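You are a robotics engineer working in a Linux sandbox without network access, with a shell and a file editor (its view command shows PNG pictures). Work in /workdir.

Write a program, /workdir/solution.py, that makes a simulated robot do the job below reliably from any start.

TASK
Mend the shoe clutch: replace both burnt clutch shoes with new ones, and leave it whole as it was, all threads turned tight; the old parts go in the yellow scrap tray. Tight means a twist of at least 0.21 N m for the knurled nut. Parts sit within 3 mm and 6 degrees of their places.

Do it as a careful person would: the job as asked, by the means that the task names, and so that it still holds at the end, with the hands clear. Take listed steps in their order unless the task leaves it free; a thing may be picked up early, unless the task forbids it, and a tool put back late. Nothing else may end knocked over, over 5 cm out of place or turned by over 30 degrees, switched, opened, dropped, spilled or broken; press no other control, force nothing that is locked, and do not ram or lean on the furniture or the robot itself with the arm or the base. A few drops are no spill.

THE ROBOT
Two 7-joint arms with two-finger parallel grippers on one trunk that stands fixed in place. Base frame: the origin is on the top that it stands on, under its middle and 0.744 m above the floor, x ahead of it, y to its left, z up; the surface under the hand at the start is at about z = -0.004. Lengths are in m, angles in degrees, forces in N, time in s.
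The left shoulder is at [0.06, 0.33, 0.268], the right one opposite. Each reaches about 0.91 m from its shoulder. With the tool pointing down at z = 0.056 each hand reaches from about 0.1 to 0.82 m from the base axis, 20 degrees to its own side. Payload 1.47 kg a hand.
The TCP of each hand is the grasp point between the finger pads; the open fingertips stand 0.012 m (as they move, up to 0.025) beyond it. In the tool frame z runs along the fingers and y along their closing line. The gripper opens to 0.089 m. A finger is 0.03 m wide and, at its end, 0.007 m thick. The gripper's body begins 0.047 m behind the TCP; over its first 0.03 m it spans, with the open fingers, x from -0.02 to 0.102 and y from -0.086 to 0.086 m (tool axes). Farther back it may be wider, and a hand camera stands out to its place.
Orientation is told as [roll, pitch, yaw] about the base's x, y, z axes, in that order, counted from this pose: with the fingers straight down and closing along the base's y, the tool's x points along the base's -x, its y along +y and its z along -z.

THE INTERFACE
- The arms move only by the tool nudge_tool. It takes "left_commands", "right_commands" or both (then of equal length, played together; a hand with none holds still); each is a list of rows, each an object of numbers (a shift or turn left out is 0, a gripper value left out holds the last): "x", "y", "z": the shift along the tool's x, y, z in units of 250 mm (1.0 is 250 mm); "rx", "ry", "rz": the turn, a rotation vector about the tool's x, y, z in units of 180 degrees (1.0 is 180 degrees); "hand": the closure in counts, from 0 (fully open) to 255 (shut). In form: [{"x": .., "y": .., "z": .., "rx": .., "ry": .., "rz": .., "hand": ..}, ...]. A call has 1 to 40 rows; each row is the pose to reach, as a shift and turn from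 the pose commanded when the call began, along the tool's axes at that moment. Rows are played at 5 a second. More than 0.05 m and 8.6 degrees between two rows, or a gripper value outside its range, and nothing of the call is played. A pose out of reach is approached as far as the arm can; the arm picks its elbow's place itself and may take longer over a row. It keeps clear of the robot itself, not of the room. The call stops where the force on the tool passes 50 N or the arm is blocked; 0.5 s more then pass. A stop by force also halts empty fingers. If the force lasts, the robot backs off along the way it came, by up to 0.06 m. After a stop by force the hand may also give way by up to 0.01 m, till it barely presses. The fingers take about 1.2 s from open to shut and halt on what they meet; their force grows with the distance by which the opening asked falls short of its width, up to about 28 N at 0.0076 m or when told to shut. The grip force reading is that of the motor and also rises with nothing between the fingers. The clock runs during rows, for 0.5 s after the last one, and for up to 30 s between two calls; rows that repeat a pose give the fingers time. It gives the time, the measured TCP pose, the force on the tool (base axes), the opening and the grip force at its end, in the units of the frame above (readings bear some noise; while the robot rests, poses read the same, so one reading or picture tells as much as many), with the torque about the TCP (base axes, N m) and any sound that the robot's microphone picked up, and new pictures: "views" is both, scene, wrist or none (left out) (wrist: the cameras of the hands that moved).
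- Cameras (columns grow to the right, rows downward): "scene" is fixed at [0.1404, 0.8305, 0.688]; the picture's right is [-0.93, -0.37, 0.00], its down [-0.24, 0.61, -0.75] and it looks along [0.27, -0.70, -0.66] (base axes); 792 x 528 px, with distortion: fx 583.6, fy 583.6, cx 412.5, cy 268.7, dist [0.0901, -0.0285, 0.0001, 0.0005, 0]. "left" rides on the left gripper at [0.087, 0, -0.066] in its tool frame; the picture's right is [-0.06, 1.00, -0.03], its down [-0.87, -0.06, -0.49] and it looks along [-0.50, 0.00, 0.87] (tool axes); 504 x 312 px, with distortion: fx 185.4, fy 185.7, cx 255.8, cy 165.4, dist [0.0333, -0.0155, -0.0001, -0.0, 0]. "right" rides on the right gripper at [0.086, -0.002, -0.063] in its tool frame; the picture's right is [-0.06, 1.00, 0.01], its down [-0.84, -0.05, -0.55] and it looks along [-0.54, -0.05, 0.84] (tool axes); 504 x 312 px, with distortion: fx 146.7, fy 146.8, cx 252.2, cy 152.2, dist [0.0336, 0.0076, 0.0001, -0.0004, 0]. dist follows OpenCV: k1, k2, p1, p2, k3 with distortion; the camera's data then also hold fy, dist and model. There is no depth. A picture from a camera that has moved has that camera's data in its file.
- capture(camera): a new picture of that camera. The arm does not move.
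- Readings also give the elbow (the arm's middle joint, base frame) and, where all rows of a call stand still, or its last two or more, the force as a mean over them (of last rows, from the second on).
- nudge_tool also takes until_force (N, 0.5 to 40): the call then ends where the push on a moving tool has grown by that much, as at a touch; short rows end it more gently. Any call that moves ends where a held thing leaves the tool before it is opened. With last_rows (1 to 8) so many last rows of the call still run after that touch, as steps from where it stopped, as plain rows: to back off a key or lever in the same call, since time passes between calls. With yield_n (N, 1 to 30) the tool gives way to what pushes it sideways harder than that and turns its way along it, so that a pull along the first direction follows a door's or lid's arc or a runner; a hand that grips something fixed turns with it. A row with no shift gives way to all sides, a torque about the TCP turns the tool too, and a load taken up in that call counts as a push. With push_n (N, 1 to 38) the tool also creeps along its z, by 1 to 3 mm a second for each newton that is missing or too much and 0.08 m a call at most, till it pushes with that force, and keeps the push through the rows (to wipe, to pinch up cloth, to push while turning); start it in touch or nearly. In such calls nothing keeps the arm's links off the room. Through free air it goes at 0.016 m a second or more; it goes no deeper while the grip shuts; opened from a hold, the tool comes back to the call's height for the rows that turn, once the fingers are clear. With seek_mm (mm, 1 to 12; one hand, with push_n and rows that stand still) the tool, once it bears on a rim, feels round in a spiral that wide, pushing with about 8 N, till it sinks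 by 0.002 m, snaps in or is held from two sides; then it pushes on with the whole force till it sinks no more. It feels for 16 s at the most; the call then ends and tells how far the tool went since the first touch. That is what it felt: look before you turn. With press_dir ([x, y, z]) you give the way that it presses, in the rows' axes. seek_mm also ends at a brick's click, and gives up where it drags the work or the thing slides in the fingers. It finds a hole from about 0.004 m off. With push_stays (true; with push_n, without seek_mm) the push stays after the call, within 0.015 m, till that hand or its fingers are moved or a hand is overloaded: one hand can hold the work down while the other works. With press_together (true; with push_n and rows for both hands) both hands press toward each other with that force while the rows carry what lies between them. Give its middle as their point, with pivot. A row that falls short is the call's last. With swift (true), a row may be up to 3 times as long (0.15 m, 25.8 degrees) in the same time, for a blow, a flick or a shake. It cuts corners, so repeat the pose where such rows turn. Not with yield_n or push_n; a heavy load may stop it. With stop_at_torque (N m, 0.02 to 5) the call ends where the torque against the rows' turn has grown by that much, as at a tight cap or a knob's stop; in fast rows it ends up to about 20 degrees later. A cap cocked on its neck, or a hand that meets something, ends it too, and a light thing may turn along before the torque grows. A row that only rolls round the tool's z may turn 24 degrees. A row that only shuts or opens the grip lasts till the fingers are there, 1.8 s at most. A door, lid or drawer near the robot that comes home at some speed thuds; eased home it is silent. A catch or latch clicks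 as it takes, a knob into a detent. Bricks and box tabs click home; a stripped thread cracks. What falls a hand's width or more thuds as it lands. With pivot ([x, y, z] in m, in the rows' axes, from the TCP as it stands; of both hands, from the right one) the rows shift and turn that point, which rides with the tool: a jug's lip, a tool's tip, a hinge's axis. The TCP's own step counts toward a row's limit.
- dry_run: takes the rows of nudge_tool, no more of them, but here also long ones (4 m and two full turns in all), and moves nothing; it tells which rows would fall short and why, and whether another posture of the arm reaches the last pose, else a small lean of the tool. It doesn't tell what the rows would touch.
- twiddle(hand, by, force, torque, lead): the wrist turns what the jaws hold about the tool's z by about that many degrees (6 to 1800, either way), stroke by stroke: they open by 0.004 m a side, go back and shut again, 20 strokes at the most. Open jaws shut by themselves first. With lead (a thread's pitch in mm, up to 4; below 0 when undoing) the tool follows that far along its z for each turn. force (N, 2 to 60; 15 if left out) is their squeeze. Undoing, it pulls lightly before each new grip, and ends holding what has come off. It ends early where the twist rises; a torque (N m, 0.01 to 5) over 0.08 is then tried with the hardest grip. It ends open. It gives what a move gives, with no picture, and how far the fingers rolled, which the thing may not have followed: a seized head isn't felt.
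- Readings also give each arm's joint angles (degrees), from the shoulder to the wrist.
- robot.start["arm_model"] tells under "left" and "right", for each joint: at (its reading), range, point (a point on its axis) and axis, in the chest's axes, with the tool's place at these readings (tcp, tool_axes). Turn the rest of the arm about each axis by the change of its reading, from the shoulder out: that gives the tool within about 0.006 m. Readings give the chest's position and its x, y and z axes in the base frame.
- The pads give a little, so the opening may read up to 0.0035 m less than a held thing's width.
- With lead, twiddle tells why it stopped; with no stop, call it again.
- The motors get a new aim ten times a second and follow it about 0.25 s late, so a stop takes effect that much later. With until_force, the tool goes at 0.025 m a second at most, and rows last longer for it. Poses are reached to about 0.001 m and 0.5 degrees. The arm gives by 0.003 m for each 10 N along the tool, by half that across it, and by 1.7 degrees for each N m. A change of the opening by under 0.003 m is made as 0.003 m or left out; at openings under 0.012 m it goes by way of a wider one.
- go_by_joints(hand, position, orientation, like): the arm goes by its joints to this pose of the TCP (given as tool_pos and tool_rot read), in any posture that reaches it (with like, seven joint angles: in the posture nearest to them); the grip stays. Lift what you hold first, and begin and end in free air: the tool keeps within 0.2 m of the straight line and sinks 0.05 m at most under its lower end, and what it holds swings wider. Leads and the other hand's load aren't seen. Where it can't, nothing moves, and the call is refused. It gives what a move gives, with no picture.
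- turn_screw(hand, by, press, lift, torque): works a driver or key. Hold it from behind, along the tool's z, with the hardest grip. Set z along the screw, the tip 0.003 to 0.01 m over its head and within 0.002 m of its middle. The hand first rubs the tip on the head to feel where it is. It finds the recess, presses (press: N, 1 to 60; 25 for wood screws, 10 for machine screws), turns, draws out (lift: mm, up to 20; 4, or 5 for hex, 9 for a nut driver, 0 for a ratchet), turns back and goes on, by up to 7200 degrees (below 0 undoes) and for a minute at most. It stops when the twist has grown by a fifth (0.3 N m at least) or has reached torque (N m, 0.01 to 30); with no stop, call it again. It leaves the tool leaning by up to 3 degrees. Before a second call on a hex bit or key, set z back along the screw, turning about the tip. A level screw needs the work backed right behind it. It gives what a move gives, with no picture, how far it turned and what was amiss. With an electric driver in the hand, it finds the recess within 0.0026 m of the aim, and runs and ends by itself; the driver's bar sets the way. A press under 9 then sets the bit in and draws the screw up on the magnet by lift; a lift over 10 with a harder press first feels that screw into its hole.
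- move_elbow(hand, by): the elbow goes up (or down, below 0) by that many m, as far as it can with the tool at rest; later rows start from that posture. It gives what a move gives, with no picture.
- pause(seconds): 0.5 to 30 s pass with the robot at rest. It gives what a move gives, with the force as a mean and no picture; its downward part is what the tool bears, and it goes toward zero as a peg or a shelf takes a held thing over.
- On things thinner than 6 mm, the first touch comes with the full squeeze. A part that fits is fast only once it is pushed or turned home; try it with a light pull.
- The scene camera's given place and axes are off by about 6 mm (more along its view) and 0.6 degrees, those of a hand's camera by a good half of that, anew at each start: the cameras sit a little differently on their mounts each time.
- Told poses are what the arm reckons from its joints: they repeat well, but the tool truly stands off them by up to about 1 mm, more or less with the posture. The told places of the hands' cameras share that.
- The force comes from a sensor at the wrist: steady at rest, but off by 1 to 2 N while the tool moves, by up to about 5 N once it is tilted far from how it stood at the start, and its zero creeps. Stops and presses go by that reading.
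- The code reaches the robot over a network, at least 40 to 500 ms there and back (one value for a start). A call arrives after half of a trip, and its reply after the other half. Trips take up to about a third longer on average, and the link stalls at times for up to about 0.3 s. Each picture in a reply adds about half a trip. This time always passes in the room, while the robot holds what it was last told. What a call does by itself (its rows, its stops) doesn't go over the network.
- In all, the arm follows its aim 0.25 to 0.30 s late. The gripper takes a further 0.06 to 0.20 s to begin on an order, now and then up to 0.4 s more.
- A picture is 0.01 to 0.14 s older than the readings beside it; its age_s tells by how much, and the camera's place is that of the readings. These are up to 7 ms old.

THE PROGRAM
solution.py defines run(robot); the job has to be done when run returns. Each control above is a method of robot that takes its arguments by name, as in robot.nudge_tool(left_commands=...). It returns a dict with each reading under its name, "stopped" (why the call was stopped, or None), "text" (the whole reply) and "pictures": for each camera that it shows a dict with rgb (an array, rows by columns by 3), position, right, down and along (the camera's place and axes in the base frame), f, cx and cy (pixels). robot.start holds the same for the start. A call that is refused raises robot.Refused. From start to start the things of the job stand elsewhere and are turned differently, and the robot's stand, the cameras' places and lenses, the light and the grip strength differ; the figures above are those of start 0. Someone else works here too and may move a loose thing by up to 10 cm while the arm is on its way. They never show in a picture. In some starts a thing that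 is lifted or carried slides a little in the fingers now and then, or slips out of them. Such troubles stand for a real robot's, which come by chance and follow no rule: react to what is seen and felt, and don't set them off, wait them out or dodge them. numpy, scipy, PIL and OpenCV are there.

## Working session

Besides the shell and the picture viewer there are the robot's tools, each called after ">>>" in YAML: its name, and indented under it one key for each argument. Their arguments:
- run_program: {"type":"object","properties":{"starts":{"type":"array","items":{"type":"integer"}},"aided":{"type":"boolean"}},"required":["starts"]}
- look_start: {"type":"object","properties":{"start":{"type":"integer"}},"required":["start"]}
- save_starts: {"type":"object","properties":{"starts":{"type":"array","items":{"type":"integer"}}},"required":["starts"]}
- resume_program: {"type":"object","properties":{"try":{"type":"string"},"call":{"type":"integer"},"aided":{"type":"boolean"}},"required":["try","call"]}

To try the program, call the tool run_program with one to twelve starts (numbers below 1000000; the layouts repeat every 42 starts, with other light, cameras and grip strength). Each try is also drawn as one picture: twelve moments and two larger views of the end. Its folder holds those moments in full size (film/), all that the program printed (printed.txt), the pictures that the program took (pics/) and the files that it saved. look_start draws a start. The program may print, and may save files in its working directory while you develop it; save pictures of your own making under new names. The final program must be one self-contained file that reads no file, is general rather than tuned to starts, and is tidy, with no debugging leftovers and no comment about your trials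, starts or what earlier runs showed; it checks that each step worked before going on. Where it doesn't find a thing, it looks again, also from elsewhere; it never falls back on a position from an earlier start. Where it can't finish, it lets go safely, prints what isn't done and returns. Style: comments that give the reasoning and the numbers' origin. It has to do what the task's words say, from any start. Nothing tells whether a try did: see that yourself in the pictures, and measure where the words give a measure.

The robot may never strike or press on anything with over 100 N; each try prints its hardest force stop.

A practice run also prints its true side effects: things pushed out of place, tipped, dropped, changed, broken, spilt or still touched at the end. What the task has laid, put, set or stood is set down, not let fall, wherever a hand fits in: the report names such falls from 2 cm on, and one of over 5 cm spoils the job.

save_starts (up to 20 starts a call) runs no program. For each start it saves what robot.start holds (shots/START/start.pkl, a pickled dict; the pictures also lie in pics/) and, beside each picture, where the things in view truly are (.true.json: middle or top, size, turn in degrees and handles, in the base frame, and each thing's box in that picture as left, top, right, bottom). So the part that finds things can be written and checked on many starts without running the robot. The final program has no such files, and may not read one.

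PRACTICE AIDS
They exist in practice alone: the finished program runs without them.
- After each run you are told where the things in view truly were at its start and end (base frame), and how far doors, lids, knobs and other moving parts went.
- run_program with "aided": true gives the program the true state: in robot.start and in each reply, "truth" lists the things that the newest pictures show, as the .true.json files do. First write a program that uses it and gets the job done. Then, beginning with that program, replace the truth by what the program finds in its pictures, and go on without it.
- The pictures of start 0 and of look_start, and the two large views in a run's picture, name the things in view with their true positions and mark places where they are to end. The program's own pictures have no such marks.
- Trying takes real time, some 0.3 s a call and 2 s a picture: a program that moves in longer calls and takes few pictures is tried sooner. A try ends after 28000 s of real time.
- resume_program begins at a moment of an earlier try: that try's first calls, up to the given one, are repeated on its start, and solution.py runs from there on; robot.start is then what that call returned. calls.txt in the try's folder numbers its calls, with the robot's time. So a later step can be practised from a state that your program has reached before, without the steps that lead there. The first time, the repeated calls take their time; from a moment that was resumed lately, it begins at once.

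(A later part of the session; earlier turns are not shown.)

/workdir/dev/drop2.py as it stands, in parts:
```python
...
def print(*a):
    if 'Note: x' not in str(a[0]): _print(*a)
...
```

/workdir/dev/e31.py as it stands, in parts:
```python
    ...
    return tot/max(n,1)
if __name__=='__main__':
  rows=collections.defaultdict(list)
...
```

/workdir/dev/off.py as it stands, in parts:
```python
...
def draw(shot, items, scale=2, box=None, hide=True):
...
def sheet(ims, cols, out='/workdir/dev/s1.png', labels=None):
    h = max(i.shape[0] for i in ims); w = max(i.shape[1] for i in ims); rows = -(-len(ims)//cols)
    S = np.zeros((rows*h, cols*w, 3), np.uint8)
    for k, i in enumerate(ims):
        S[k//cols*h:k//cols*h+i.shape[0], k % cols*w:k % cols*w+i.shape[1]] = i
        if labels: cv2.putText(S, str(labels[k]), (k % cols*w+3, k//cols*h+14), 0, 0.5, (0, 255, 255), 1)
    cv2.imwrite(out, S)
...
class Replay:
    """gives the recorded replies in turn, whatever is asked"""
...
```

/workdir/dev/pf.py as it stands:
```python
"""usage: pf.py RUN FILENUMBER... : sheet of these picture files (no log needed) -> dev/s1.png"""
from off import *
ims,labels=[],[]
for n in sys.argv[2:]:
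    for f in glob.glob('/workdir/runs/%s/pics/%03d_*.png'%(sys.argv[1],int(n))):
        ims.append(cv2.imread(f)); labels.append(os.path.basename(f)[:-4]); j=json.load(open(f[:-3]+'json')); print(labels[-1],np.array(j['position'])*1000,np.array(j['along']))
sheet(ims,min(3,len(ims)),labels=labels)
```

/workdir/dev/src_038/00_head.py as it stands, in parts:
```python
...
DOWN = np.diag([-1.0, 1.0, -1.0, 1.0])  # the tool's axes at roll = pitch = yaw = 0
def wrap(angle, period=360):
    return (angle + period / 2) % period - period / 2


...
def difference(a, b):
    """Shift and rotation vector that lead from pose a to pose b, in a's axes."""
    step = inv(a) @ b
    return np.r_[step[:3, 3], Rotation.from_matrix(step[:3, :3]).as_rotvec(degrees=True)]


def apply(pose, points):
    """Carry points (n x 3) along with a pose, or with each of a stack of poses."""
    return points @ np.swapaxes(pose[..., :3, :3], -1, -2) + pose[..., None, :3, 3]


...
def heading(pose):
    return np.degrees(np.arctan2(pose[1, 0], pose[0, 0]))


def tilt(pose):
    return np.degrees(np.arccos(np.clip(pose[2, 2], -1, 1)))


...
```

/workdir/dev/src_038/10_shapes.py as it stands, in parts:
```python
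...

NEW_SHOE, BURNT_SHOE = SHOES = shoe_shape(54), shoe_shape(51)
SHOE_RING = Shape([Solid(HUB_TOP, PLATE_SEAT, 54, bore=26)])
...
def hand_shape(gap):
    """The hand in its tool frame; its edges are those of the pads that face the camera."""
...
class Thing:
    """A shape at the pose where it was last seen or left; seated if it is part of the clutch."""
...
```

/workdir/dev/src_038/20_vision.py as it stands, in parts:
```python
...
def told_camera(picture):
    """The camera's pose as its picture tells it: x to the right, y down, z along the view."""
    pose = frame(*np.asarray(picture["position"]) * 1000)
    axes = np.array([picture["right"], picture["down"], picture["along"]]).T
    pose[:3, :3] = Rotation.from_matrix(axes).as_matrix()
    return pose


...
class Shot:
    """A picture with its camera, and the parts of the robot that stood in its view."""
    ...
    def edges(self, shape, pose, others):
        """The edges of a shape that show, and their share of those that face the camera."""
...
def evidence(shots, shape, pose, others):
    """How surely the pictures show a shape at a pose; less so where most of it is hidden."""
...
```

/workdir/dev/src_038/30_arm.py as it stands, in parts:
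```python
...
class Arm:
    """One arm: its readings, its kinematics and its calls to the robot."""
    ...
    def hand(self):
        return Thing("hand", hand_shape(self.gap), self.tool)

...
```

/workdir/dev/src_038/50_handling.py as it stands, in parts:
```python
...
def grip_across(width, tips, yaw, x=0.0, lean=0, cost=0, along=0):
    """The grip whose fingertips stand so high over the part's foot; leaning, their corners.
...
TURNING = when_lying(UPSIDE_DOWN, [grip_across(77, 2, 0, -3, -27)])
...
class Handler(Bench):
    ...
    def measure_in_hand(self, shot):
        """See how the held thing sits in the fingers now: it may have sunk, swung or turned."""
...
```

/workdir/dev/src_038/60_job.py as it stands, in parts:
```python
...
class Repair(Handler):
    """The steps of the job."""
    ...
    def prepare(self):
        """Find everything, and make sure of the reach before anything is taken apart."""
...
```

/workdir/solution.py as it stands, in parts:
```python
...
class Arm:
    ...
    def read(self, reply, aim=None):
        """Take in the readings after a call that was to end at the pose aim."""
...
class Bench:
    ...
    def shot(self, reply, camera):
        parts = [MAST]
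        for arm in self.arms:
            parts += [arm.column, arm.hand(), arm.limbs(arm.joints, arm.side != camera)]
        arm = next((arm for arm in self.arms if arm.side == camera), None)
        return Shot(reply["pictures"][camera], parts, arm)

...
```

```bash
cd /workdir && grep -E "REACH|reached False|BROUGHT|NOT|REFUSED|left the tool|cpu" runs/039_start1073/notes.txt | cut -c1-170; cat dev/kinsim.py; cat dev/st.py; cat dev/st.sh; sed -n 170,266p runs/038_start1073/calls.txt | awk '{printf "%s:%s:%s ", $1,$2,substr($4,1,3)}'
```

```text
[33] t=74.8 REACH nut right cost 59.52 [200.84 263.32  79.02]
[96] t=222.9 BROUGHT [179.57 130.9   -4.45] -100.00 tilt 0.00
[100] t=231.9 REACH drum right cost 56.66 [201.56 263.25  31.25]
[115] t=261.7 BROUGHT [120.4   49.99  -3.93] 20.00 tilt 0.00
[128] t=286.8 REACH side plate right cost 169.52 [201.46 263.16  49.53]
[144] t=316.4 BROUGHT [ 86.97 173.56  -4.3 ] 160.00 tilt 0.00
[156] t=340.8 REACH burnt shoe left cost 270.29 [233.06 278.23  29.19]
[167] t=366.9 BROUGHT [373.85 508.24  -0.36] -16.89 tilt 0.00
[171] t=375.7 REACH burnt shoe left cost 212.73 [196.69 228.43  29.83]
[182] t=398.2 BROUGHT [324.43 521.75  -0.36] -17.09 tilt 0.00
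[186] t=406.9 REACH new shoe left cost 232.49 [157.92 430.47  -4.02]
[194] t=421.8 reached False new shoe left cost 232.49 [138.46 519.26  -4.25]
[194] t=421.8 REACH new shoe left cost 137.77 [138.46 519.26  -4.25]
[203] t=458.4 BROUGHT [232.42 279.11  30.62] 25.59 tilt 0.00
[207] t=470.8 REACH new shoe right cost 118.34 [-20.52 117.22  -4.06]
[223] t=503.7 BROUGHT [198.18 228.04  29.94] -94.48 tilt 0.00
[227] t=516.5 REACH side plate right cost 54.51 [ 86.26 173.75  -4.3 ]
[241] t=540.0 BROUGHT [201.91 263.32  50.24] 145.64 tilt 0.00
[245] t=551.6 REACH drum right cost 5.88 [120.66  50.27  -3.93]
[257] t=575.2 BROUGHT [201.89 263.38  31.9 ] 55.29 tilt 0.00
[261] t=588.6 REACH nut right cost 55.55 [180.24 131.04  -4.45]
[269] t=605.1 nudge_tool stopped in row 6 (right hand): the held thing left the tool; the commanded pose is now the measured one
[279] t=627.7 REACH nut right cost 52.31 [180.22 130.78  -4.26]
[289] t=648.0 go_by_joints stopped (right hand): the held thing left the tool; the commanded pose is now the measured one
[295] t=659.2 REACH nut right cost 54.28 [191.13 124.45  -4.28]
[309] t=689.1 BROUGHT [201.78 262.87  86.93] -94.47 tilt 0.00
[313] t=696.6 REACH nut right cost 67.15 [200.91 262.93  86.93]
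[394] t=886.9 cpu 61 s
"""a robot without physics or pictures, for checking the planning"""
from off import *
LAY = pickle.load(open('/workdir/dev/lay.pkl','rb'))
class Kin:
    class Refused(Exception): pass
    def __init__(s, n):
        s.start = start_of(n); s.r = {k: v for k, v in s.start.items() if k != 'pictures'}; s.calls = 0; s.deg = 0; s.high = [0]
        s.arms = {k: Arm(s, k) for k in ('left', 'right')}
    def put(s, side, q):
        tool = s.arms[side].skeleton(q)[0]
        s.r[side+'_joint angles'] = q; s.r[side+'_tool_pos'] = tool[:3, 3]/1000
        s.r[side+'_tool_rot'] = Rotation.from_matrix((tool@DOWN)[:3, :3]).as_euler('xyz', degrees=True)
        s.arms[side].read(s.r); return dict(s.r)
    def go_by_joints(s, hand, position, orientation, like):
        b = getattr(s,'b',None); a = b and b.arms[hand == 'right']
        if a and a.held: s.high.append(a.skeleton(np.linspace(a.joints, like, 9))[0][:,2,3].max() - (a.tool - a.held.pose)[2,3] - b.level)
        s.calls += 1; s.deg += np.abs(np.array(like)-s.r[hand+'_joint angles']).max(); return s.put(hand, np.array(like))
    def nudge_tool(s, **kw):
        side = 'left' if 'left_commands' in kw else 'right'; c = kw[side+'_commands'][-1]; a = s.arms[side]
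        h = kw[side+'_commands'][0].get('hand')
        if h is not None: s.r[side+'_finger_gap'] = max(.0889*(1-h/255), getattr(s,'width',0)/1000)
        six = np.array([c[k] for k in ('x','y','z','rx','ry','rz')])*[250,250,250,180,180,180]
        q = a.postures(a.tool@change(six), np.arange(-175,175,.5)); want = a.joints.copy(); want[6] += six[5]*a.signs[6]
        return s.put(side, q[np.nan_to_num(norm(q-want,axis=1),nan=1e9).argmin()])
def setup(n, cls=Bench):
    k = Kin(n); b = k.b = cls(k); base, rel = LAY[n]; b.level = base[2,3]
    for a in b.arms: a.glide(raised(a.tool, max(HIGH - a.tool[2, 3], 15))); a.aside = a.joints
    b.base = b.add('base', BASE, base, seated=True); b.drum = b.add('drum', DRUM, raised(base, DRUM_SEAT), seated=True); b.nut = b.add('nut', NUT, raised(base, NUT_SEAT), seated=True)
    def rest():
        for nm, p, size in rel.values():
            if nm == 'leaflet': b.add(nm, LEAFLET, base@p)
            elif 'tray' in nm: b.tray = b.add('tray', TRAY, base@p)
            elif 'shoe' in nm: b.spares.append(b.add('new shoe', NEW_SHOE, base@p))
            else: b.add(nm, Shape([Solid(0, size[2]*1000+10, 10, half=(size[0]*500, size[1]*500))]), base@p)
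        if n % 42 == 23: b.add('leaflet', LEAFLET, frame(390,102,b.level,-109))
    return k, b, rest
"""planning stress test: jitter, and a loose thing moved by 70-90 mm while the arm is on its way. usage: st.py LAYOUT SEED"""
from t import *
import t as _t
n,seed=int(sys.argv[1]),int(sys.argv[2]); G=np.random.default_rng(1000*seed+n)
base,rel=LAY[n]; J=lambda: frame(*G.normal(size=2)*1.5,0,G.normal()*.7)
LAY[n]=base@J(),{i:(nm,p@J(),sz) for i,(nm,p,sz) in rel.items()}
class Moved(Sim):
    when=G.integers(5)
    def reach(s,h,t):
        if not t.seated:
            s.when-=1
            if s.when==-1:
                for _ in range(200):
                    p=nudged(t.pose,[*polar(G.uniform(60,95),G.uniform(0,360)),0,0,G.uniform(-25,25)]); P=apply(p,t.shape.edges[:,:3])
                    if all(o.distance(P).min()>8 for o in [*s.besides(t),MAST,*(a.column for a in s.arms)]):
                        s.o+='(%s %d,%d)'%(t.name[:2],*p[:2,3]); t.pose=p; s.travel(h.arm,h.postures); return False
        return super().reach(h,t)
b=job(n,Moved)
if len(sys.argv)>3: topview(b)
#!/bin/bash
cd /workdir/dev; export OMP_NUM_THREADS=1
python3 -c "import pickle; print('\n'.join(map(str,pickle.load(open('lay.pkl','rb')))))" | xargs -P ${2:-1} -I{} sh -c "timeout 300 python3 st.py {} $1 || echo {} TIMEOUT" > st$1.txt 2>&1
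170:381.3:nud 171:381.4:cap 172:382.6:go_ 173:384.4:go_ 174:386.2:go_ 175:386.3:cap 176:387.6:nud 177:392.0:nud 178:394.3:nud 179:396.1:nud 180:397.7:nud 181:402.6:nud 182:403.6:go_ 183:406.5:go_ 184:409.4:go_ 185:411.3:go_ 186:411.5:cap 187:414.3:go_ 188:415.5:go_ 189:420.1:go_ 190:420.2:cap 191:444.9:go_ 192:448.2:go_ 193:452.1:go_ 194:452.3:cap 195:453.5:nud 196:457.2:nud 197:458.4:nud 198:461.9:nud 199:466.0:go_ 200:468.6:go_ 201:470.6:go_ 202:470.8:cap 203:473.6:go_ 204:475.3:go_ 205:479.8:go_ 206:479.9:cap 207:504.7:go_ 208:505.6:go_ 209:509.4:go_ 210:509.5:cap 211:511.7:go_ 212:515.3:go_ 213:515.4:cap 214:531.9:go_ 215:534.8:go_ 216:537.7:go_ 217:537.9:cap 218:539.3:nud 219:543.8:nud 220:545.4:nud 221:549.3:nud 222:552.1:go_ 223:552.2:cap 224:553.5:nud 225:553.7:cap 226:555.1:nud 227:559.0:nud 228:560.6:nud 229:563.5:nud 230:563.7:cap 231:567.2:go_ 232:567.4:cap 233:568.5:nud 234:572.4:nud 235:574.0:nud 236:577.4:nud 237:580.2:go_ 238:580.4:cap 239:582.1:nud 240:582.2:cap 241:583.8:nud 242:583.9:cap 243:585.4:nud 244:586.3:go_ 245:586.4:cap 246:588.2:nud 247:588.3:cap 248:589.6:nud 249:589.8:cap 250:591.1:nud 251:592.1:go_ 252:592.2:cap 253:594.0:nud 254:594.1:cap 255:595.7:nud 256:595.8:cap 257:597.1:nud 258:601.4:nud 259:602.5:nud 260:604.5:nud 261:605.6:nud 262:607.4:nud 263:608.5:nud 264:609.6:nud 265:611.0:nud 266:628.3:nud 
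```

```bash
cd /workdir/dev && python3 pf.py 038_start1073 202 207 224 233 246 259 265 273 290 296 298 300
```

```text
202_left [475.  479.9 134.5] [-0.54  0.2  -0.82]
207_left [476.6 480.8 132.7] [-0.56  0.2  -0.81]
224_right [201.3 246.9 285. ] [-0.06 -0.27 -0.96]
233_left [193.7 117.9 176. ] [ 0.08  0.64 -0.76]
246_right [184.4 223.8 285.4] [ 0.22  0.17 -0.96]
259_left [201.5 296.8 218.1] [-0.06 -0.24 -0.97]
265_left [260.3 539.5 170.5] [ 0.2  -0.1  -0.98]
273_left [269.1 540.2 175.9] [ 0.11 -0.09 -0.99]
290_left [344.3 337.7 128.9] [-0.83 -0.38 -0.41]
296_left [339.8 333.4 149.9] [-0.75 -0.33 -0.57]
298_left [345.4 337.9 129.2] [-0.83 -0.38 -0.41]
300_left [345.  336.2 139.3] [-0.79 -0.36 -0.49]
```

View /workdir/dev/s1.png

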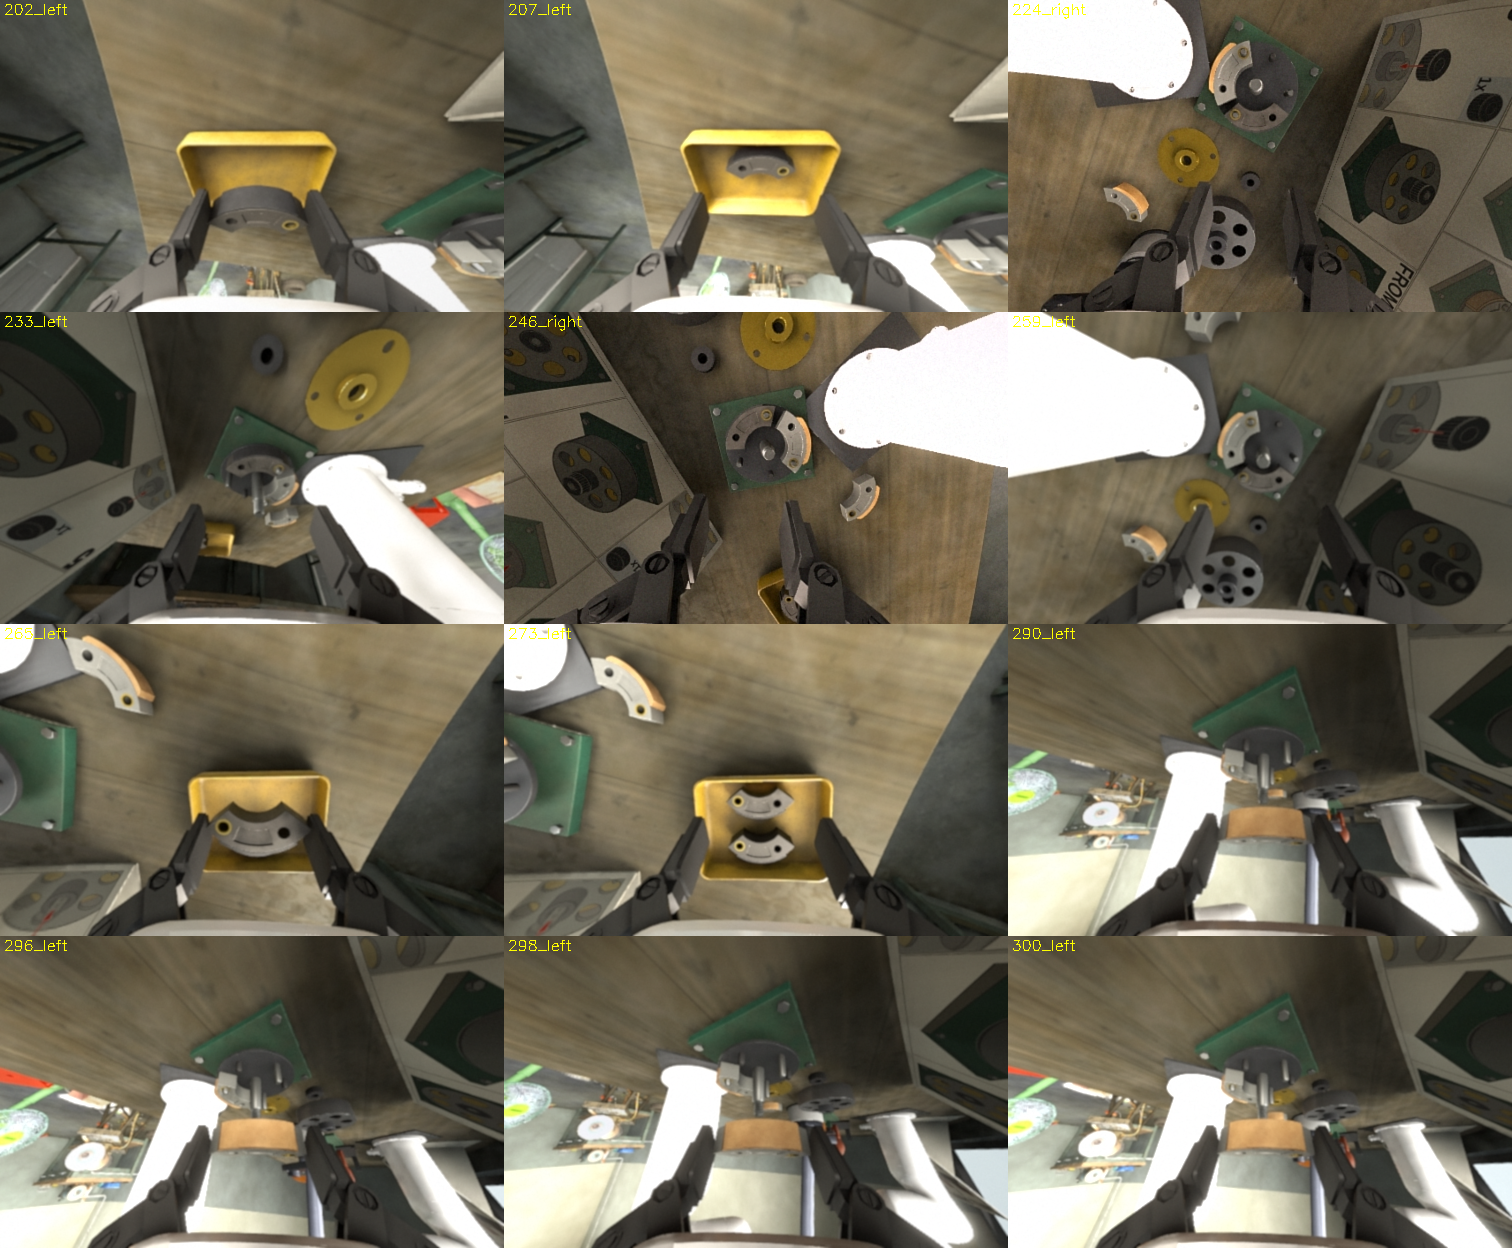

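```bash
cd /workdir/dev && export OMP_NUM_THREADS=1; cat > e34.py <<'E'
"""in-hand pictures of 038_1073 -> /tmp/hand_038.pkl"""
from off import *
import off
R=Replay('039_start1073'); b=Repair(R); b.prepare()
own=[s for s in b.shots if s.arm is b.arms[0]][0]; arm=own.arm; OUT=[]
def load(i,side='left'):
    f='/workdir/runs/038_start1073/pics/%d_%s.'%(i,side); p=json.load(open(f+'json')); p['rgb']=cv2.imread(f+'png')[...,::-1].copy(); p.setdefault('f',p.get('fx'))
    return p, told_camera(p)@inv(own.told)@own.hand.pose
for i in (275,281,283,285,288,290,292,296,298,300,318,320,325,358,366,368,370,373,375,377,380,382,384,388,420):
    p,tool=load(i); print(i,tool[:3,3],round(180-tilt(tool),1),round(heading(tool@DOWN),1))
    OUT.append((i,p,arm.camera_error,tool))
pickle.dump((OUT,b.level),open('/tmp/hand_038.pkl','wb'))
E
python3 e34.py
```

```text
275 [156.67 436.37  81.53] 27.0 -67.5
281 [238.63 283.84 132.15] 27.0 -154.5
283 [239.78 282.07 132.18] 37.8 -154.6
285 [239.97 281.99 132.17] 32.2 -155.8
288 [238.21 281.67 131.73] 27.2 -154.6
290 [242.66 283.41 132.81] 37.9 -153.4
292 [242.65 283.22 132.18] 36.5 -155.3
296 [238.49 281.34 132.06] 27.0 -154.5
298 [243.83 283.44 132.46] 37.5 -153.5
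300 [242.95 283.05 131.91] 32.2 -154.6
318 [238.99 281.24 131.85] 26.9 -154.4
320 [244.89 284.12 136.65] 39.5 -164.6
325 [242.68 289.45 129.53] 39.5 -164.6
358 [-120.45  208.71   61.21] 27.2 -80.3
366 [524.21 362.74  67.73] 63.3 39.3
368 [525.64 364.35  69.58] 53.0 40.1
370 [525.64 365.12  69.47] 59.9 40.6
373 [524.86 364.77  68.23] 63.0 39.8
375 [526.05 365.32  72.1 ] 52.7 40.3
377 [525.29 364.64  70.17] 60.2 41.2
380 [525.62 364.18  68.19] 62.9 39.5
382 [525.42 365.65  71.9 ] 52.5 40.0
384 [526.39 365.08  70.18] 60.0 40.6
388 [525.08 363.84  68.1 ] 63.2 40.1
420 [526.26 364.83  71.58] 60.4 40.5
```

```bash
cd /workdir/dev && export OMP_NUM_THREADS=1; cat > e35.py <<'E'
from off import *
D,level=pickle.load(open('/tmp/hand_038.pkl','rb'))
class A:
    gap=77.2
    def hand(s): return Thing('hand',hand_shape(s.gap),s.tool)
    carry=Arm.carry
def case(i):
    _,p,ce,tool=[d for d in D if d[0]==i][0]; a=A(); a.camera_error=ce; a.tool=tool
    g=TURNING[0] if i>350 else grip_across(77,2.5,180,0,-27)
    t=Thing('new shoe',NEW_SHOE); a.carry(t,inv(g.tool)); b=Repair.__new__(Repair); b.things=[t]
    return b,a,t,Shot(p,[a.hand()],a),g
if __name__=='__main__':
  ims=[]
  for i in (281,283,296,298,366,368):
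    b,a,t,s,g=case(i); print(i,'tilt of nominal',round(tilt(t.pose),1)); nom=a.in_hand; items=[]
    for k in range(4):
        b.measure_in_hand(s); print('   ',difference(np.eye(4),a.in_hand@inv(nom)),round(evidence([s],NEW_SHOE,t.pose,[]),2), len(s.edges(NEW_SHOE,t.pose,[])[0]))
        if k<2 and i in(281,366): ims.append(draw(s,[(NEW_SHOE,t.pose,(0,255,0))],5,(195,160,325,245)))
    if i in (281,366): ims.append(draw(s,[],5,(195,160,325,245)))
  sheet(ims,3)
E
python3 e35.py
```

```text
281 tilt of nominal 0.1
    [-1.02  0.03  1.62 -0.13 11.02  0.01] 0.65 211
    [-1.97 -0.05  2.45 -0.13 11.32 -0.03] 0.67 211
    [-2.94 -0.3   3.29  0.01 11.12  0.28] 0.69 211
    [-3.65 -0.5   3.94  0.11 11.01  0.49] 0.69 211
283 tilt of nominal 10.8
    [-0.44 -0.09  0.36  0.21  6.79 -3.33] 0.67 209
    [-0.6  -0.19  0.31  0.31  7.41 -3.83] 0.67 209
    [-0.52 -0.35  0.21  0.47  8.42 -4.19] 0.68 210
    [-0.51 -0.45  0.27  0.52  8.58 -4.64] 0.68 210
296 tilt of nominal 0.2
    [-0.83  0.02  1.45 -0.11 11.08 -0.34] 0.64 211
    [-1.81 -0.08  2.26 -0.08 11.32 -0.23] 0.66 211
    [-2.76 -0.33  3.1   0.07 11.08  0.1 ] 0.68 211
    [-3.54 -0.59  3.79  0.25 10.95  0.36] 0.68 210
298 tilt of nominal 10.5
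    [-0.51  0.07  0.78 -0.12 10.2  -1.59] 0.64 211
    [-0.83  0.11  1.11 -0.23 10.97 -1.6 ] 0.63 209
    [-0.95  0.04  0.67  0.03  7.44 -2.6 ] 0.68 208
    [-0.91 -0.11  0.43  0.41  9.33 -4.19] 0.69 210
366 tilt of nominal 89.7
    [-0.49  0.09  1.11  0.07  3.44  0.22] 0.58 192
    [-1.29  0.03  2.12  0.29 10.24  0.17] 0.62 193
    [-1.91 -0.01  2.6   0.41 10.55  0.41] 0.63 193
    [-2.3  -0.02  2.9   0.58 10.51  0.33] 0.63 193
368 tilt of nominal 100.0
    [-0.24  0.13  0.67 -0.12  2.83  0.03] 0.59 192
    [-0.42  0.2   0.8  -0.22  2.9  -0.11] 0.59 191
    [-0.48  0.26  0.82 -0.33  2.94 -0.26] 0.61 186
    [-0.47  0.32  0.79 -0.39  2.98 -0.34] 0.61 186
```

View /workdir/dev/s1.png

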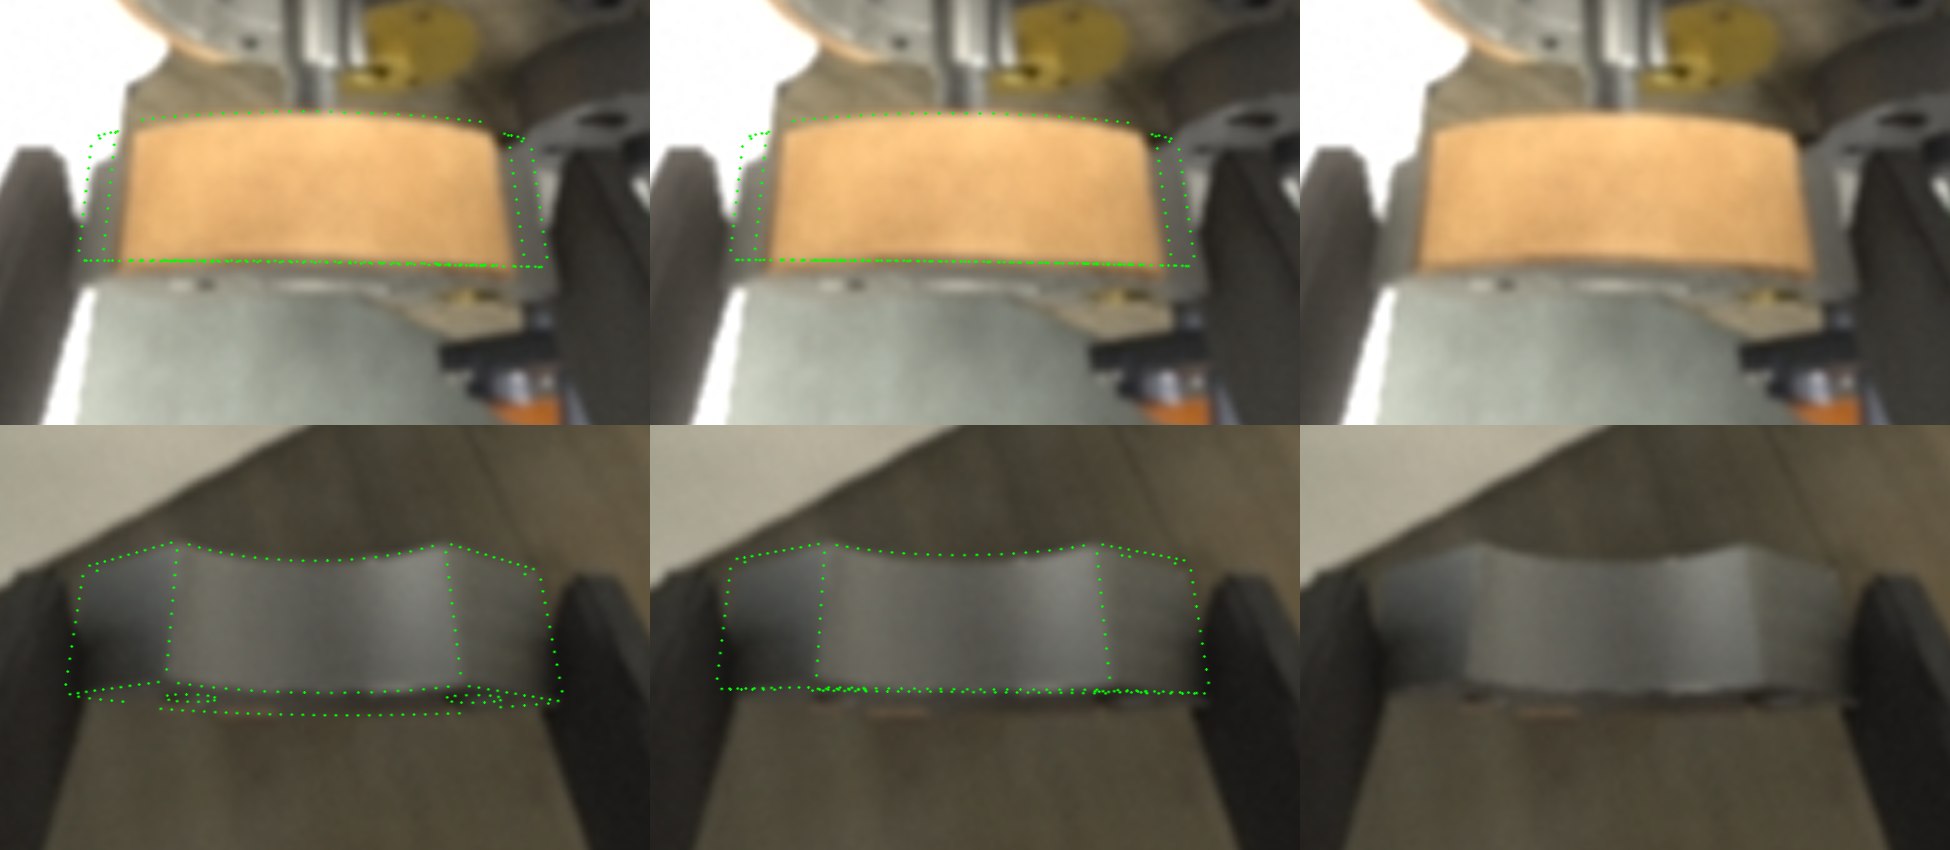

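```bash
cd /workdir/dev && export OMP_NUM_THREADS=1; cat > e36.py <<'E'
"""replay runs with their own solution.py and keep the in-hand pictures -> /tmp/hand_RUN.pkl"""
from off import *
import io, contextlib
for d in sys.argv[1:]:
    if os.path.exists(f'/tmp/hand_{d}.pkl'): continue
    src=open(f'/workdir/runs/{d}/solution.py').read().split('# ---- practice only: record')[0]
    G=dict(note=lambda *a:0,_truth_of=lambda *a:()); exec(src,G); OUT=[]; R=Replay(d)
    SH={v:k for k,v in list(G.items()) if isinstance(v,G['Shape'])}
    H=G['Handler']; m=H.measure_in_hand
    def spy(s,shot,m=m):
        a=shot.arm; before=a.in_hand; m(s,shot)
        OUT.append(dict(i=R.i,pic=dict(shot.data),ce=a.camera_error,tool=a.tool,gap=a.gap,before=before,after=a.in_hand,shape=SH[a.held.shape],name=a.held.name,truth=R.L[R.i][2].get('truth')))
    H.measure_in_hand=spy
    try:
        with contextlib.redirect_stdout(io.StringIO()): G['run'](R)
    except Exception as e: print('end',e)
    print(d,R.i,len(R.L),len(OUT),flush=True); pickle.dump(OUT,open(f'/tmp/hand_{d}.pkl','wb'))
E
python3 - <<'E' > /tmp/lean_runs.txt
import pickle,glob,numpy as np,os
for f in sorted(glob.glob('/workdir/runs/0[23]*/log.pkl')):
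    d=f.split('/')[-2]
    if d[:3] in('020','021','022','023','026','027','031') or not os.path.exists(f[:-7]+'solution.py'): continue
    L=pickle.load(open(f,'rb')); last=None; n=0
    for nm,k,r in L:
        if not isinstance(r,dict): continue
        if 'left_tool_rot' in r: last=r
        if nm=='capture' and k['camera']!='scene':
            c=k['camera']; ro,pi,_=np.radians(last[c+'_tool_rot'])
            if np.cos(ro)*np.cos(pi)<np.cos(np.radians(13)) and last[c+'_grasp_force']>8: n+=1
    if n: print(d,n)
E
wc -l /tmp/lean_runs.txt; tr '\n' ';' < /tmp/lean_runs.txt; cut -d' ' -f1 /tmp/lean_runs.txt | nohup xargs -P2 -n1 python3 e36.py > /tmp/e36.txt 2>&1 &
sleep 500; cat /tmp/e36.txt | tr '\n' ';'
```

```text
47 /tmp/lean_runs.txt
024_start0 1;025_start11 3;025_start12 2;025_start17 1;025_start18 1;025_start4 2;025_start9 2;028_start19 1;028_start26 2;028_start30 2;028_start38 1;028_start4 2;028_start8 2;029_start26 2;029_start27 1;029_start31 2;029_start33 5;029_start37 1;029_start4 2;029_start8 2;030_start1008 1;030_start1011 1;030_start1017 2;030_start1020 1;032_start1025 1;032_start1026 1;032_start1031 3;032_start1034 1;032_start1035 2;033_start1038 2;033_start1040 1;033_start1041 3;033_start1044 1;033_start1045 2;033_start1046 3;034_start1039 1;034_start1049 2;034_start1050 1;034_start1052 1;034_start1054 2;034_start1056 1;034_start1058 2;034_start1059 1;037_start1062 1;037_start1067 1;037_start1068 1;039_start1073 2;024_start0 340 341 15;025_start11 192 193 14;025_start12 313 314 13;025_start17 337 338 13;025_start18 332 333 11;025_start4 305 306 11;025_start9 363 364 16;028_start19 461 462 23;028_start26 351 352 32;028_start38 376 377 10;028_start30 379 380 20;028_start4 390 391 33;029_start26 358 359 12;028_start8 232 233 8;029_start27 422 423 11;029_start33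 428 429 15;029_start31 436 437 12;
```

```bash
sleep 570; cat /tmp/e36.txt | wc -l
```

```text
36
```

```bash
cd /workdir/dev && export OMP_NUM_THREADS=1; while pgrep -f e36.py >/dev/null; do sleep 5; done; tail -n 30 /tmp/e36.txt | tr '\n' ';'; cat > e37.py <<'E'
from off import *
import off, e35
def cases(kinds=('NEW_SHOE','BURNT_SHOE')):
    for f in sorted(glob.glob('/tmp/hand_0*_start*.pkl')):
        for d in pickle.load(open(f,'rb')):
            if d['shape'] not in kinds: continue
            a=e35.A(); a.gap=d['gap']; a.camera_error=d['ce']; a.tool=d['tool']; t=Thing(d['name'],getattr(off,d['shape'])); a.carry(t,d['before'])
            b=Repair.__new__(Repair); b.things=[t]; mid=apply(t.pose,np.array([[0,0,10.]]))[0]
            tr=[x for x in d['truth'] or [] if 'centre' in x and norm(np.array(x['centre'])*1000-mid)<20 and t.name.split()[-1] in x['name']]
            yield f[10:-4].replace('_start','s')+'.%d'%d['i'],b,a,t,Shot(d['pic'],[a.hand()],a),tr[0] if tr else None
    for i in (281,283,285,288,290,296,298,300,318,366,368,370,420):
        b,a,t,s,g=e35.case(i); yield '038s1073.%d'%i,b,a,t,s,None
def elev(t,s):
    e=(inv(t.pose)@s.camera)[:3,3]; z=e[2]-20 if e[2]>10 else -e[2]
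    return np.degrees(np.arctan2(z,norm(e[:2])))
if __name__=='__main__':
  E=[]
  for k,b,a,t,s,tr in cases():
    e=elev(t,s); E.append(e)
    if e<28:
        nom=a.in_hand; t0=tilt(t.pose); b.measure_in_hand(s)
        print(k,t.name[:3],'elev %.0f'%e,difference(np.eye(4),a.in_hand@inv(nom)),'tilt nom %.1f est %.1f'%(t0,tilt(t.pose)),tr and ('true',tr['tilt'],'dyaw %.1f'%wrap(tr['yaw']-heading(t.pose),30)))
  print(np.histogram(E,np.arange(-10,91,10)))
E
python3 e37.py
```

```text
029_start37 393 394 11;029_start4 407 408 12;029_start8 352 353 14;030_start1008 366 367 11;030_start1011 354 355 11;030_start1020 422 423 13;030_start1017 589 590 17;032_start1025 408 409 13;032_start1026 351 352 10;032_start1031 417 418 12;032_start1034 399 400 14;032_start1035 408 409 11;033_start1040 626 627 15;033_start1041 832 833 20;033_start1038 834 835 27;033_start1044 726 727 22;033_start1045 771 772 21;033_start1046 714 715 23;034_start1049 321 322 11;034_start1039 396 397 12;034_start1050 377 378 13;034_start1054 417 418 12;034_start1052 429 430 12;034_start1056 383 384 14;034_start1058 436 437 13;034_start1059 371 372 11;037_start1062 445 446 12;037_start1067 464 465 12;037_start1068 417 418 12;039_start1073 394 395 12;025s12.145 bur elev 10 [-1.55 -0.08  0.53  0.12  3.04 -0.85] tilt nom 0.2 est 3.1 ('true', 0, 'dyaw -0.3')
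025s12.147 bur elev 6 [-0.67  0.05  0.56 -0.08  1.79  0.76] tilt nom 0.2 est 2.0 ('true', 3, 'dyaw 0.6')
025s12.161 bur elev 28 [-0.42 -0.15  0.11  0.04  0.7   0.26] tilt nom 0.1 est 0.6 ('true', 0, 'dyaw 0.8')
025s17.167 bur elev 12 [ 0.45  0.08  0.82  0.01 -0.13  0.59] tilt nom 0.1 est 0.4 ('true', 0, 'dyaw 0.5')
025s18.162 bur elev 28 [-0.44 -0.04  0.31  0.13  1.07  0.48] tilt nom 8.0 est 6.9 ('true', 8, 'dyaw 0.2')
025s4.144 bur elev 11 [-0.7   0.1  -0.15  0.09 -0.    0.11] tilt nom 0.3 est 0.3 ('true', 0, 'dyaw -0.7')
025s9.158 bur elev 27 [-0.59 -0.05  0.3   0.1  -0.32 -0.03] tilt nom 7.8 est 8.2 ('true', 11, 'dyaw 0.4')
028s19.213 bur elev 21 [0. 0. 0. 0. 0. 0.] tilt nom 50.1 est 50.1 ('true', 50, 'dyaw -0.0')
028s30.217 new elev 21 [-0.22  0.19 -0.21  0.55 -0.02  3.78] tilt nom 0.2 est 0.8 ('true', 0, 'dyaw -0.1')
028s30.219 new elev 21 [-0.28  0.61 -0.21  0.16 -0.    0.33] tilt nom 0.1 est 0.2 ('true', 1, 'dyaw 0.2')
028s38.171 bur elev 28 [-0.09  0.04  1.2   0.07 -1.73  0.74] tilt nom 7.8 est 9.5 ('true', 8, 'dyaw -0.5')
028s4.182 bur elev 1 [-0.59 -0.09  0.09  0.36  1.11 -0.18] tilt nom 0.1 est 1.1 ('true', 0, 'dyaw 0.2')
029s27.222 bur elev 15 [-0.74  0.1  -0.01 -0.22  0.28  0.19] tilt nom 0.2 est 0.3 ('true', 0, 'dyaw -0.3')
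029s31.183 bur elev 9 [ 1.05  0.21  1.89 -0.15 -5.86  0.69] tilt nom 0.1 est 5.9 ('true', 8, 'dyaw -0.6')
029s31.185 bur elev 16 [ 0.33 -0.1   0.3   0.21 -0.18  0.42] tilt nom 0.2 est 0.3 ('true', 2, 'dyaw -0.3')
029s31.202 bur elev 27 [-0.21  0.02 -0.36  0.18  1.68  0.58] tilt nom 0.1 est 1.8 ('true', 0, 'dyaw 0.1')
029s33.201 bur elev 3 [-0.79  0.09 -0.41 -0.    1.98 -0.42] tilt nom 0.1 est 1.9 ('true', 0, 'dyaw -0.6')
029s33.203 bur elev 1 [-0.7  -0.09  0.41  0.13 -0.41  0.07] tilt nom 0.2 est 0.6 ('true', 2, 'dyaw -0.8')
029s37.187 bur elev 27 [-0.36 -0.09 -0.19  0.19  0.13  0.48] tilt nom 0.1 est 0.2 ('true', 2, 'dyaw 0.6')
029s37.202 bur elev 11 [-0.88  0.01 -0.1   0.01  0.2   0.25] tilt nom 0.3 est 0.3 ('true', 0, 'dyaw 0.9')
029s4.183 bur elev 1 [-0.98  0.03 -0.33  0.18  1.13 -0.58] tilt nom 0.1 est 1.2 ('true', 0, 'dyaw -0.2')
030s1011.202 new elev 19 [ 1.22  0.17  3.43 -0.32 -4.83  0.74] tilt nom 0.2 est 4.7 ('true', 5, 'dyaw 0.5')
030s1011.204 new elev 26 [ 0.06 -0.04 -0.37 -0.   -0.23  0.04] tilt nom 0.1 est 0.3 ('true', 0, 'dyaw -0.4')
030s1017.246 bur elev 27 [-0.52  0.03 -0.23  0.21  2.9  -0.8 ] tilt nom 8.2 est 5.3 ('true', 7, 'dyaw -1.1')
030s1017.248 bur elev 24 [-0.52 -0.03  0.1   0.23 -0.05  0.46] tilt nom 8.1 est 8.1 ('true', 9, 'dyaw -1.2')
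030s1020.206 bur elev 11 [-0.64  0.01 -0.3  -0.    0.75 -0.07] tilt nom 0.0 est 0.7 ('true', 0, 'dyaw 0.0')
032s1025.183 bur elev 11 [-0.57 -0.3  -0.09  0.43  0.63  0.8 ] tilt nom 0.1 est 0.7 ('true', 0, 'dyaw 0.2')
032s1031.198 bur elev 20 [-0.62 -0.02 -0.58 -0.    0.67  0.29] tilt nom 0.1 est 0.6 ('true', 0, 'dyaw 0.5')
032s1031.211 new elev 10 [ 0.56  0.04 -0.81 -0.04 -2.19  0.61] tilt nom 0.2 est 2.0 ('true', 2, 'dyaw -0.7')
032s1031.213 new elev 12 [ 0.22  0.   -0.31  0.06  0.02  0.11] tilt nom 0.2 est 0.2 ('true', 0, 'dyaw -0.1')
032s1035.186 bur elev 8 [-0.69  0.16 -0.57 -0.1   3.28 -1.75] tilt nom 0.2 est 3.4 ('true', 0, 'dyaw -1.2')
032s1035.188 bur elev 4 [-0.12 -0.14  0.81  0.35 -1.1   1.4 ] tilt nom 0.1 est 1.1 ('true', 4, 'dyaw -0.4')
032s1035.203 bur elev 26 [-0.11  0.33 -0.1  -0.28 -0.31  0.05] tilt nom 0.2 est 0.6 ('true', 0, 'dyaw -0.3')
033s1038.245 new elev 22 [-0.05  0.43 -0.58 -0.11 -0.33  2.44] tilt nom 0.1 est 1.0 ('true', 0, 'dyaw 0.1')
033s1038.247 new elev 22 [ 0.13  0.01 -0.34  0.27  0.13 -0.2 ] tilt nom 0.3 est 0.2 ('true', 1, 'dyaw -0.0')
033s1041.185 bur elev -0 [-0.63  0.12 -0.27 -0.01 -0.23  0.03] tilt nom 0.1 est 0.2 ('true', 0, 'dyaw 0.5')
033s1041.200 bur elev 28 [ 0.31  0.22  0.62 -0.2  -0.98 -0.31] tilt nom 0.3 est 0.9 ('true', 3, 'dyaw -0.5')
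033s1045.200 bur elev 11 [-0.51 -0.01  0.22 -0.02  0.39  0.44] tilt nom 0.2 est 0.2 ('true', 0, 'dyaw 0.1')
033s1046.187 bur elev 27 [ 0.42 -0.06  1.02  0.14 -3.84 -0.03] tilt nom 8.1 est 11.9 ('true', 10, 'dyaw -0.0')
034s1039.183 bur elev 11 [-1.02  0.19 -0.38 -0.11  0.17 -0.09] tilt nom 0.2 est 0.1 ('true', 0, 'dyaw -0.0')
034s1049.158 new elev 21 [-0.54  0.01 -0.34 -0.09 -0.11 -0.34] tilt nom 0.1 est 0.2 ('true', 0, 'dyaw 0.0')
034s1049.172 new elev 11 [-0.29 -0.12 -1.16  0.04  0.44 -0.  ] tilt nom 0.0 est 0.4 ('true', 0, 'dyaw -0.2')
034s1050.181 bur elev 28 [-0.11 -0.17  0.44  0.26 -2.52  1.02] tilt nom 7.8 est 10.3 ('true', 8, 'dyaw 0.4')
034s1052.213 bur elev 4 [-0.14 -0.05  0.38 -0.03  0.54 -0.04] tilt nom 50.3 est 50.8 ('true', 50, 'dyaw -1.3')
034s1054.185 bur elev 0 [-1.2   0.16 -0.19 -0.16  0.03 -0.16] tilt nom 0.1 est 0.1 ('true', 0, 'dyaw 0.2')
034s1056.207 bur elev 28 [-0.02  0.21  0.71 -0.24 -1.66 -0.21] tilt nom 8.0 est 9.7 ('true', 12, 'dyaw -0.5')
037s1062.207 bur elev 12 [-0.98 -0.03 -0.12  0.26  0.38  0.39] tilt nom 0.1 est 0.4 ('true', 0, 'dyaw 0.0')
037s1062.224 bur elev 28 [-0.38  0.08  0.54 -0.12  0.07 -0.07] tilt nom 0.2 est 0.2 ('true', 2, 'dyaw 0.5')
037s1067.248 bur elev 27 [-0.43 -0.18 -0.12  0.03 -1.15  0.18] tilt nom 0.2 est 1.3 ('true', 0, 'dyaw -0.1')
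037s1067.263 bur elev 10 [-0.87  0.07 -0.64 -0.13  0.34  0.28] tilt nom 0.2 est 0.3 ('true', 0, 'dyaw -0.1')
039s1073.181 bur elev 20 [-0.17  0.12  0.16 -0.26  1.44  0.29] tilt nom 0.1 est 1.4 ('true', 0, 'dyaw -0.8')
038s1073.281 new elev 10 [-1.02  0.03  1.62 -0.13 11.02  0.01] tilt nom 0.1 est 11.0 None
038s1073.283 new elev 10 [-0.44 -0.09  0.36  0.21  6.79 -3.33] tilt nom 10.8 est 4.4 None
038s1073.285 new elev 10 [-1.3  -0.2   0.76  0.15  3.72 -0.16] tilt nom 5.2 est 1.5 None
038s1073.288 new elev 10 [-0.7   0.07  1.39 -0.17 11.03 -0.31] tilt nom 0.4 est 10.8 None
038s1073.290 new elev 10 [-0.5  -0.04  0.64  0.09  7.76 -2.81] tilt nom 10.9 est 3.5 None
038s1073.296 new elev 10 [-0.83  0.02  1.45 -0.11 11.08 -0.34] tilt nom 0.2 est 11.1 None
038s1073.298 new elev 10 [-0.51  0.07  0.78 -0.12 10.2  -1.59] tilt nom 10.5 est 0.7 None
038s1073.300 new elev 10 [-1.23 -0.09  0.69  0.05  4.26  0.03] tilt nom 5.3 est 1.2 None
038s1073.318 new elev 10 [ 0.  0. -0.  0.  0. -0.] tilt nom 0.2 est 0.2 None
038s1073.366 new elev 10 [-0.49  0.09  1.11  0.07  3.44  0.22] tilt nom 89.7 est 86.2 None
038s1073.368 new elev 10 [-0.24  0.13  0.67 -0.12  2.83  0.03] tilt nom 100.0 est 97.2 None
038s1073.370 new elev 10 [-0.87  0.    1.72  0.   10.23  0.3 ] tilt nom 93.1 est 82.9 None
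038s1073.420 new elev 10 [-0.83  0.08  1.57  0.03  9.82 -0.27] tilt nom 92.6 est 82.8 None
(array([  1,  16,  23,  45, 156,  12,   7,   1,   5,   3]), array([-10,   0,  10,  20,  30,  40,  50,  60,  70,  80,  90]))
```

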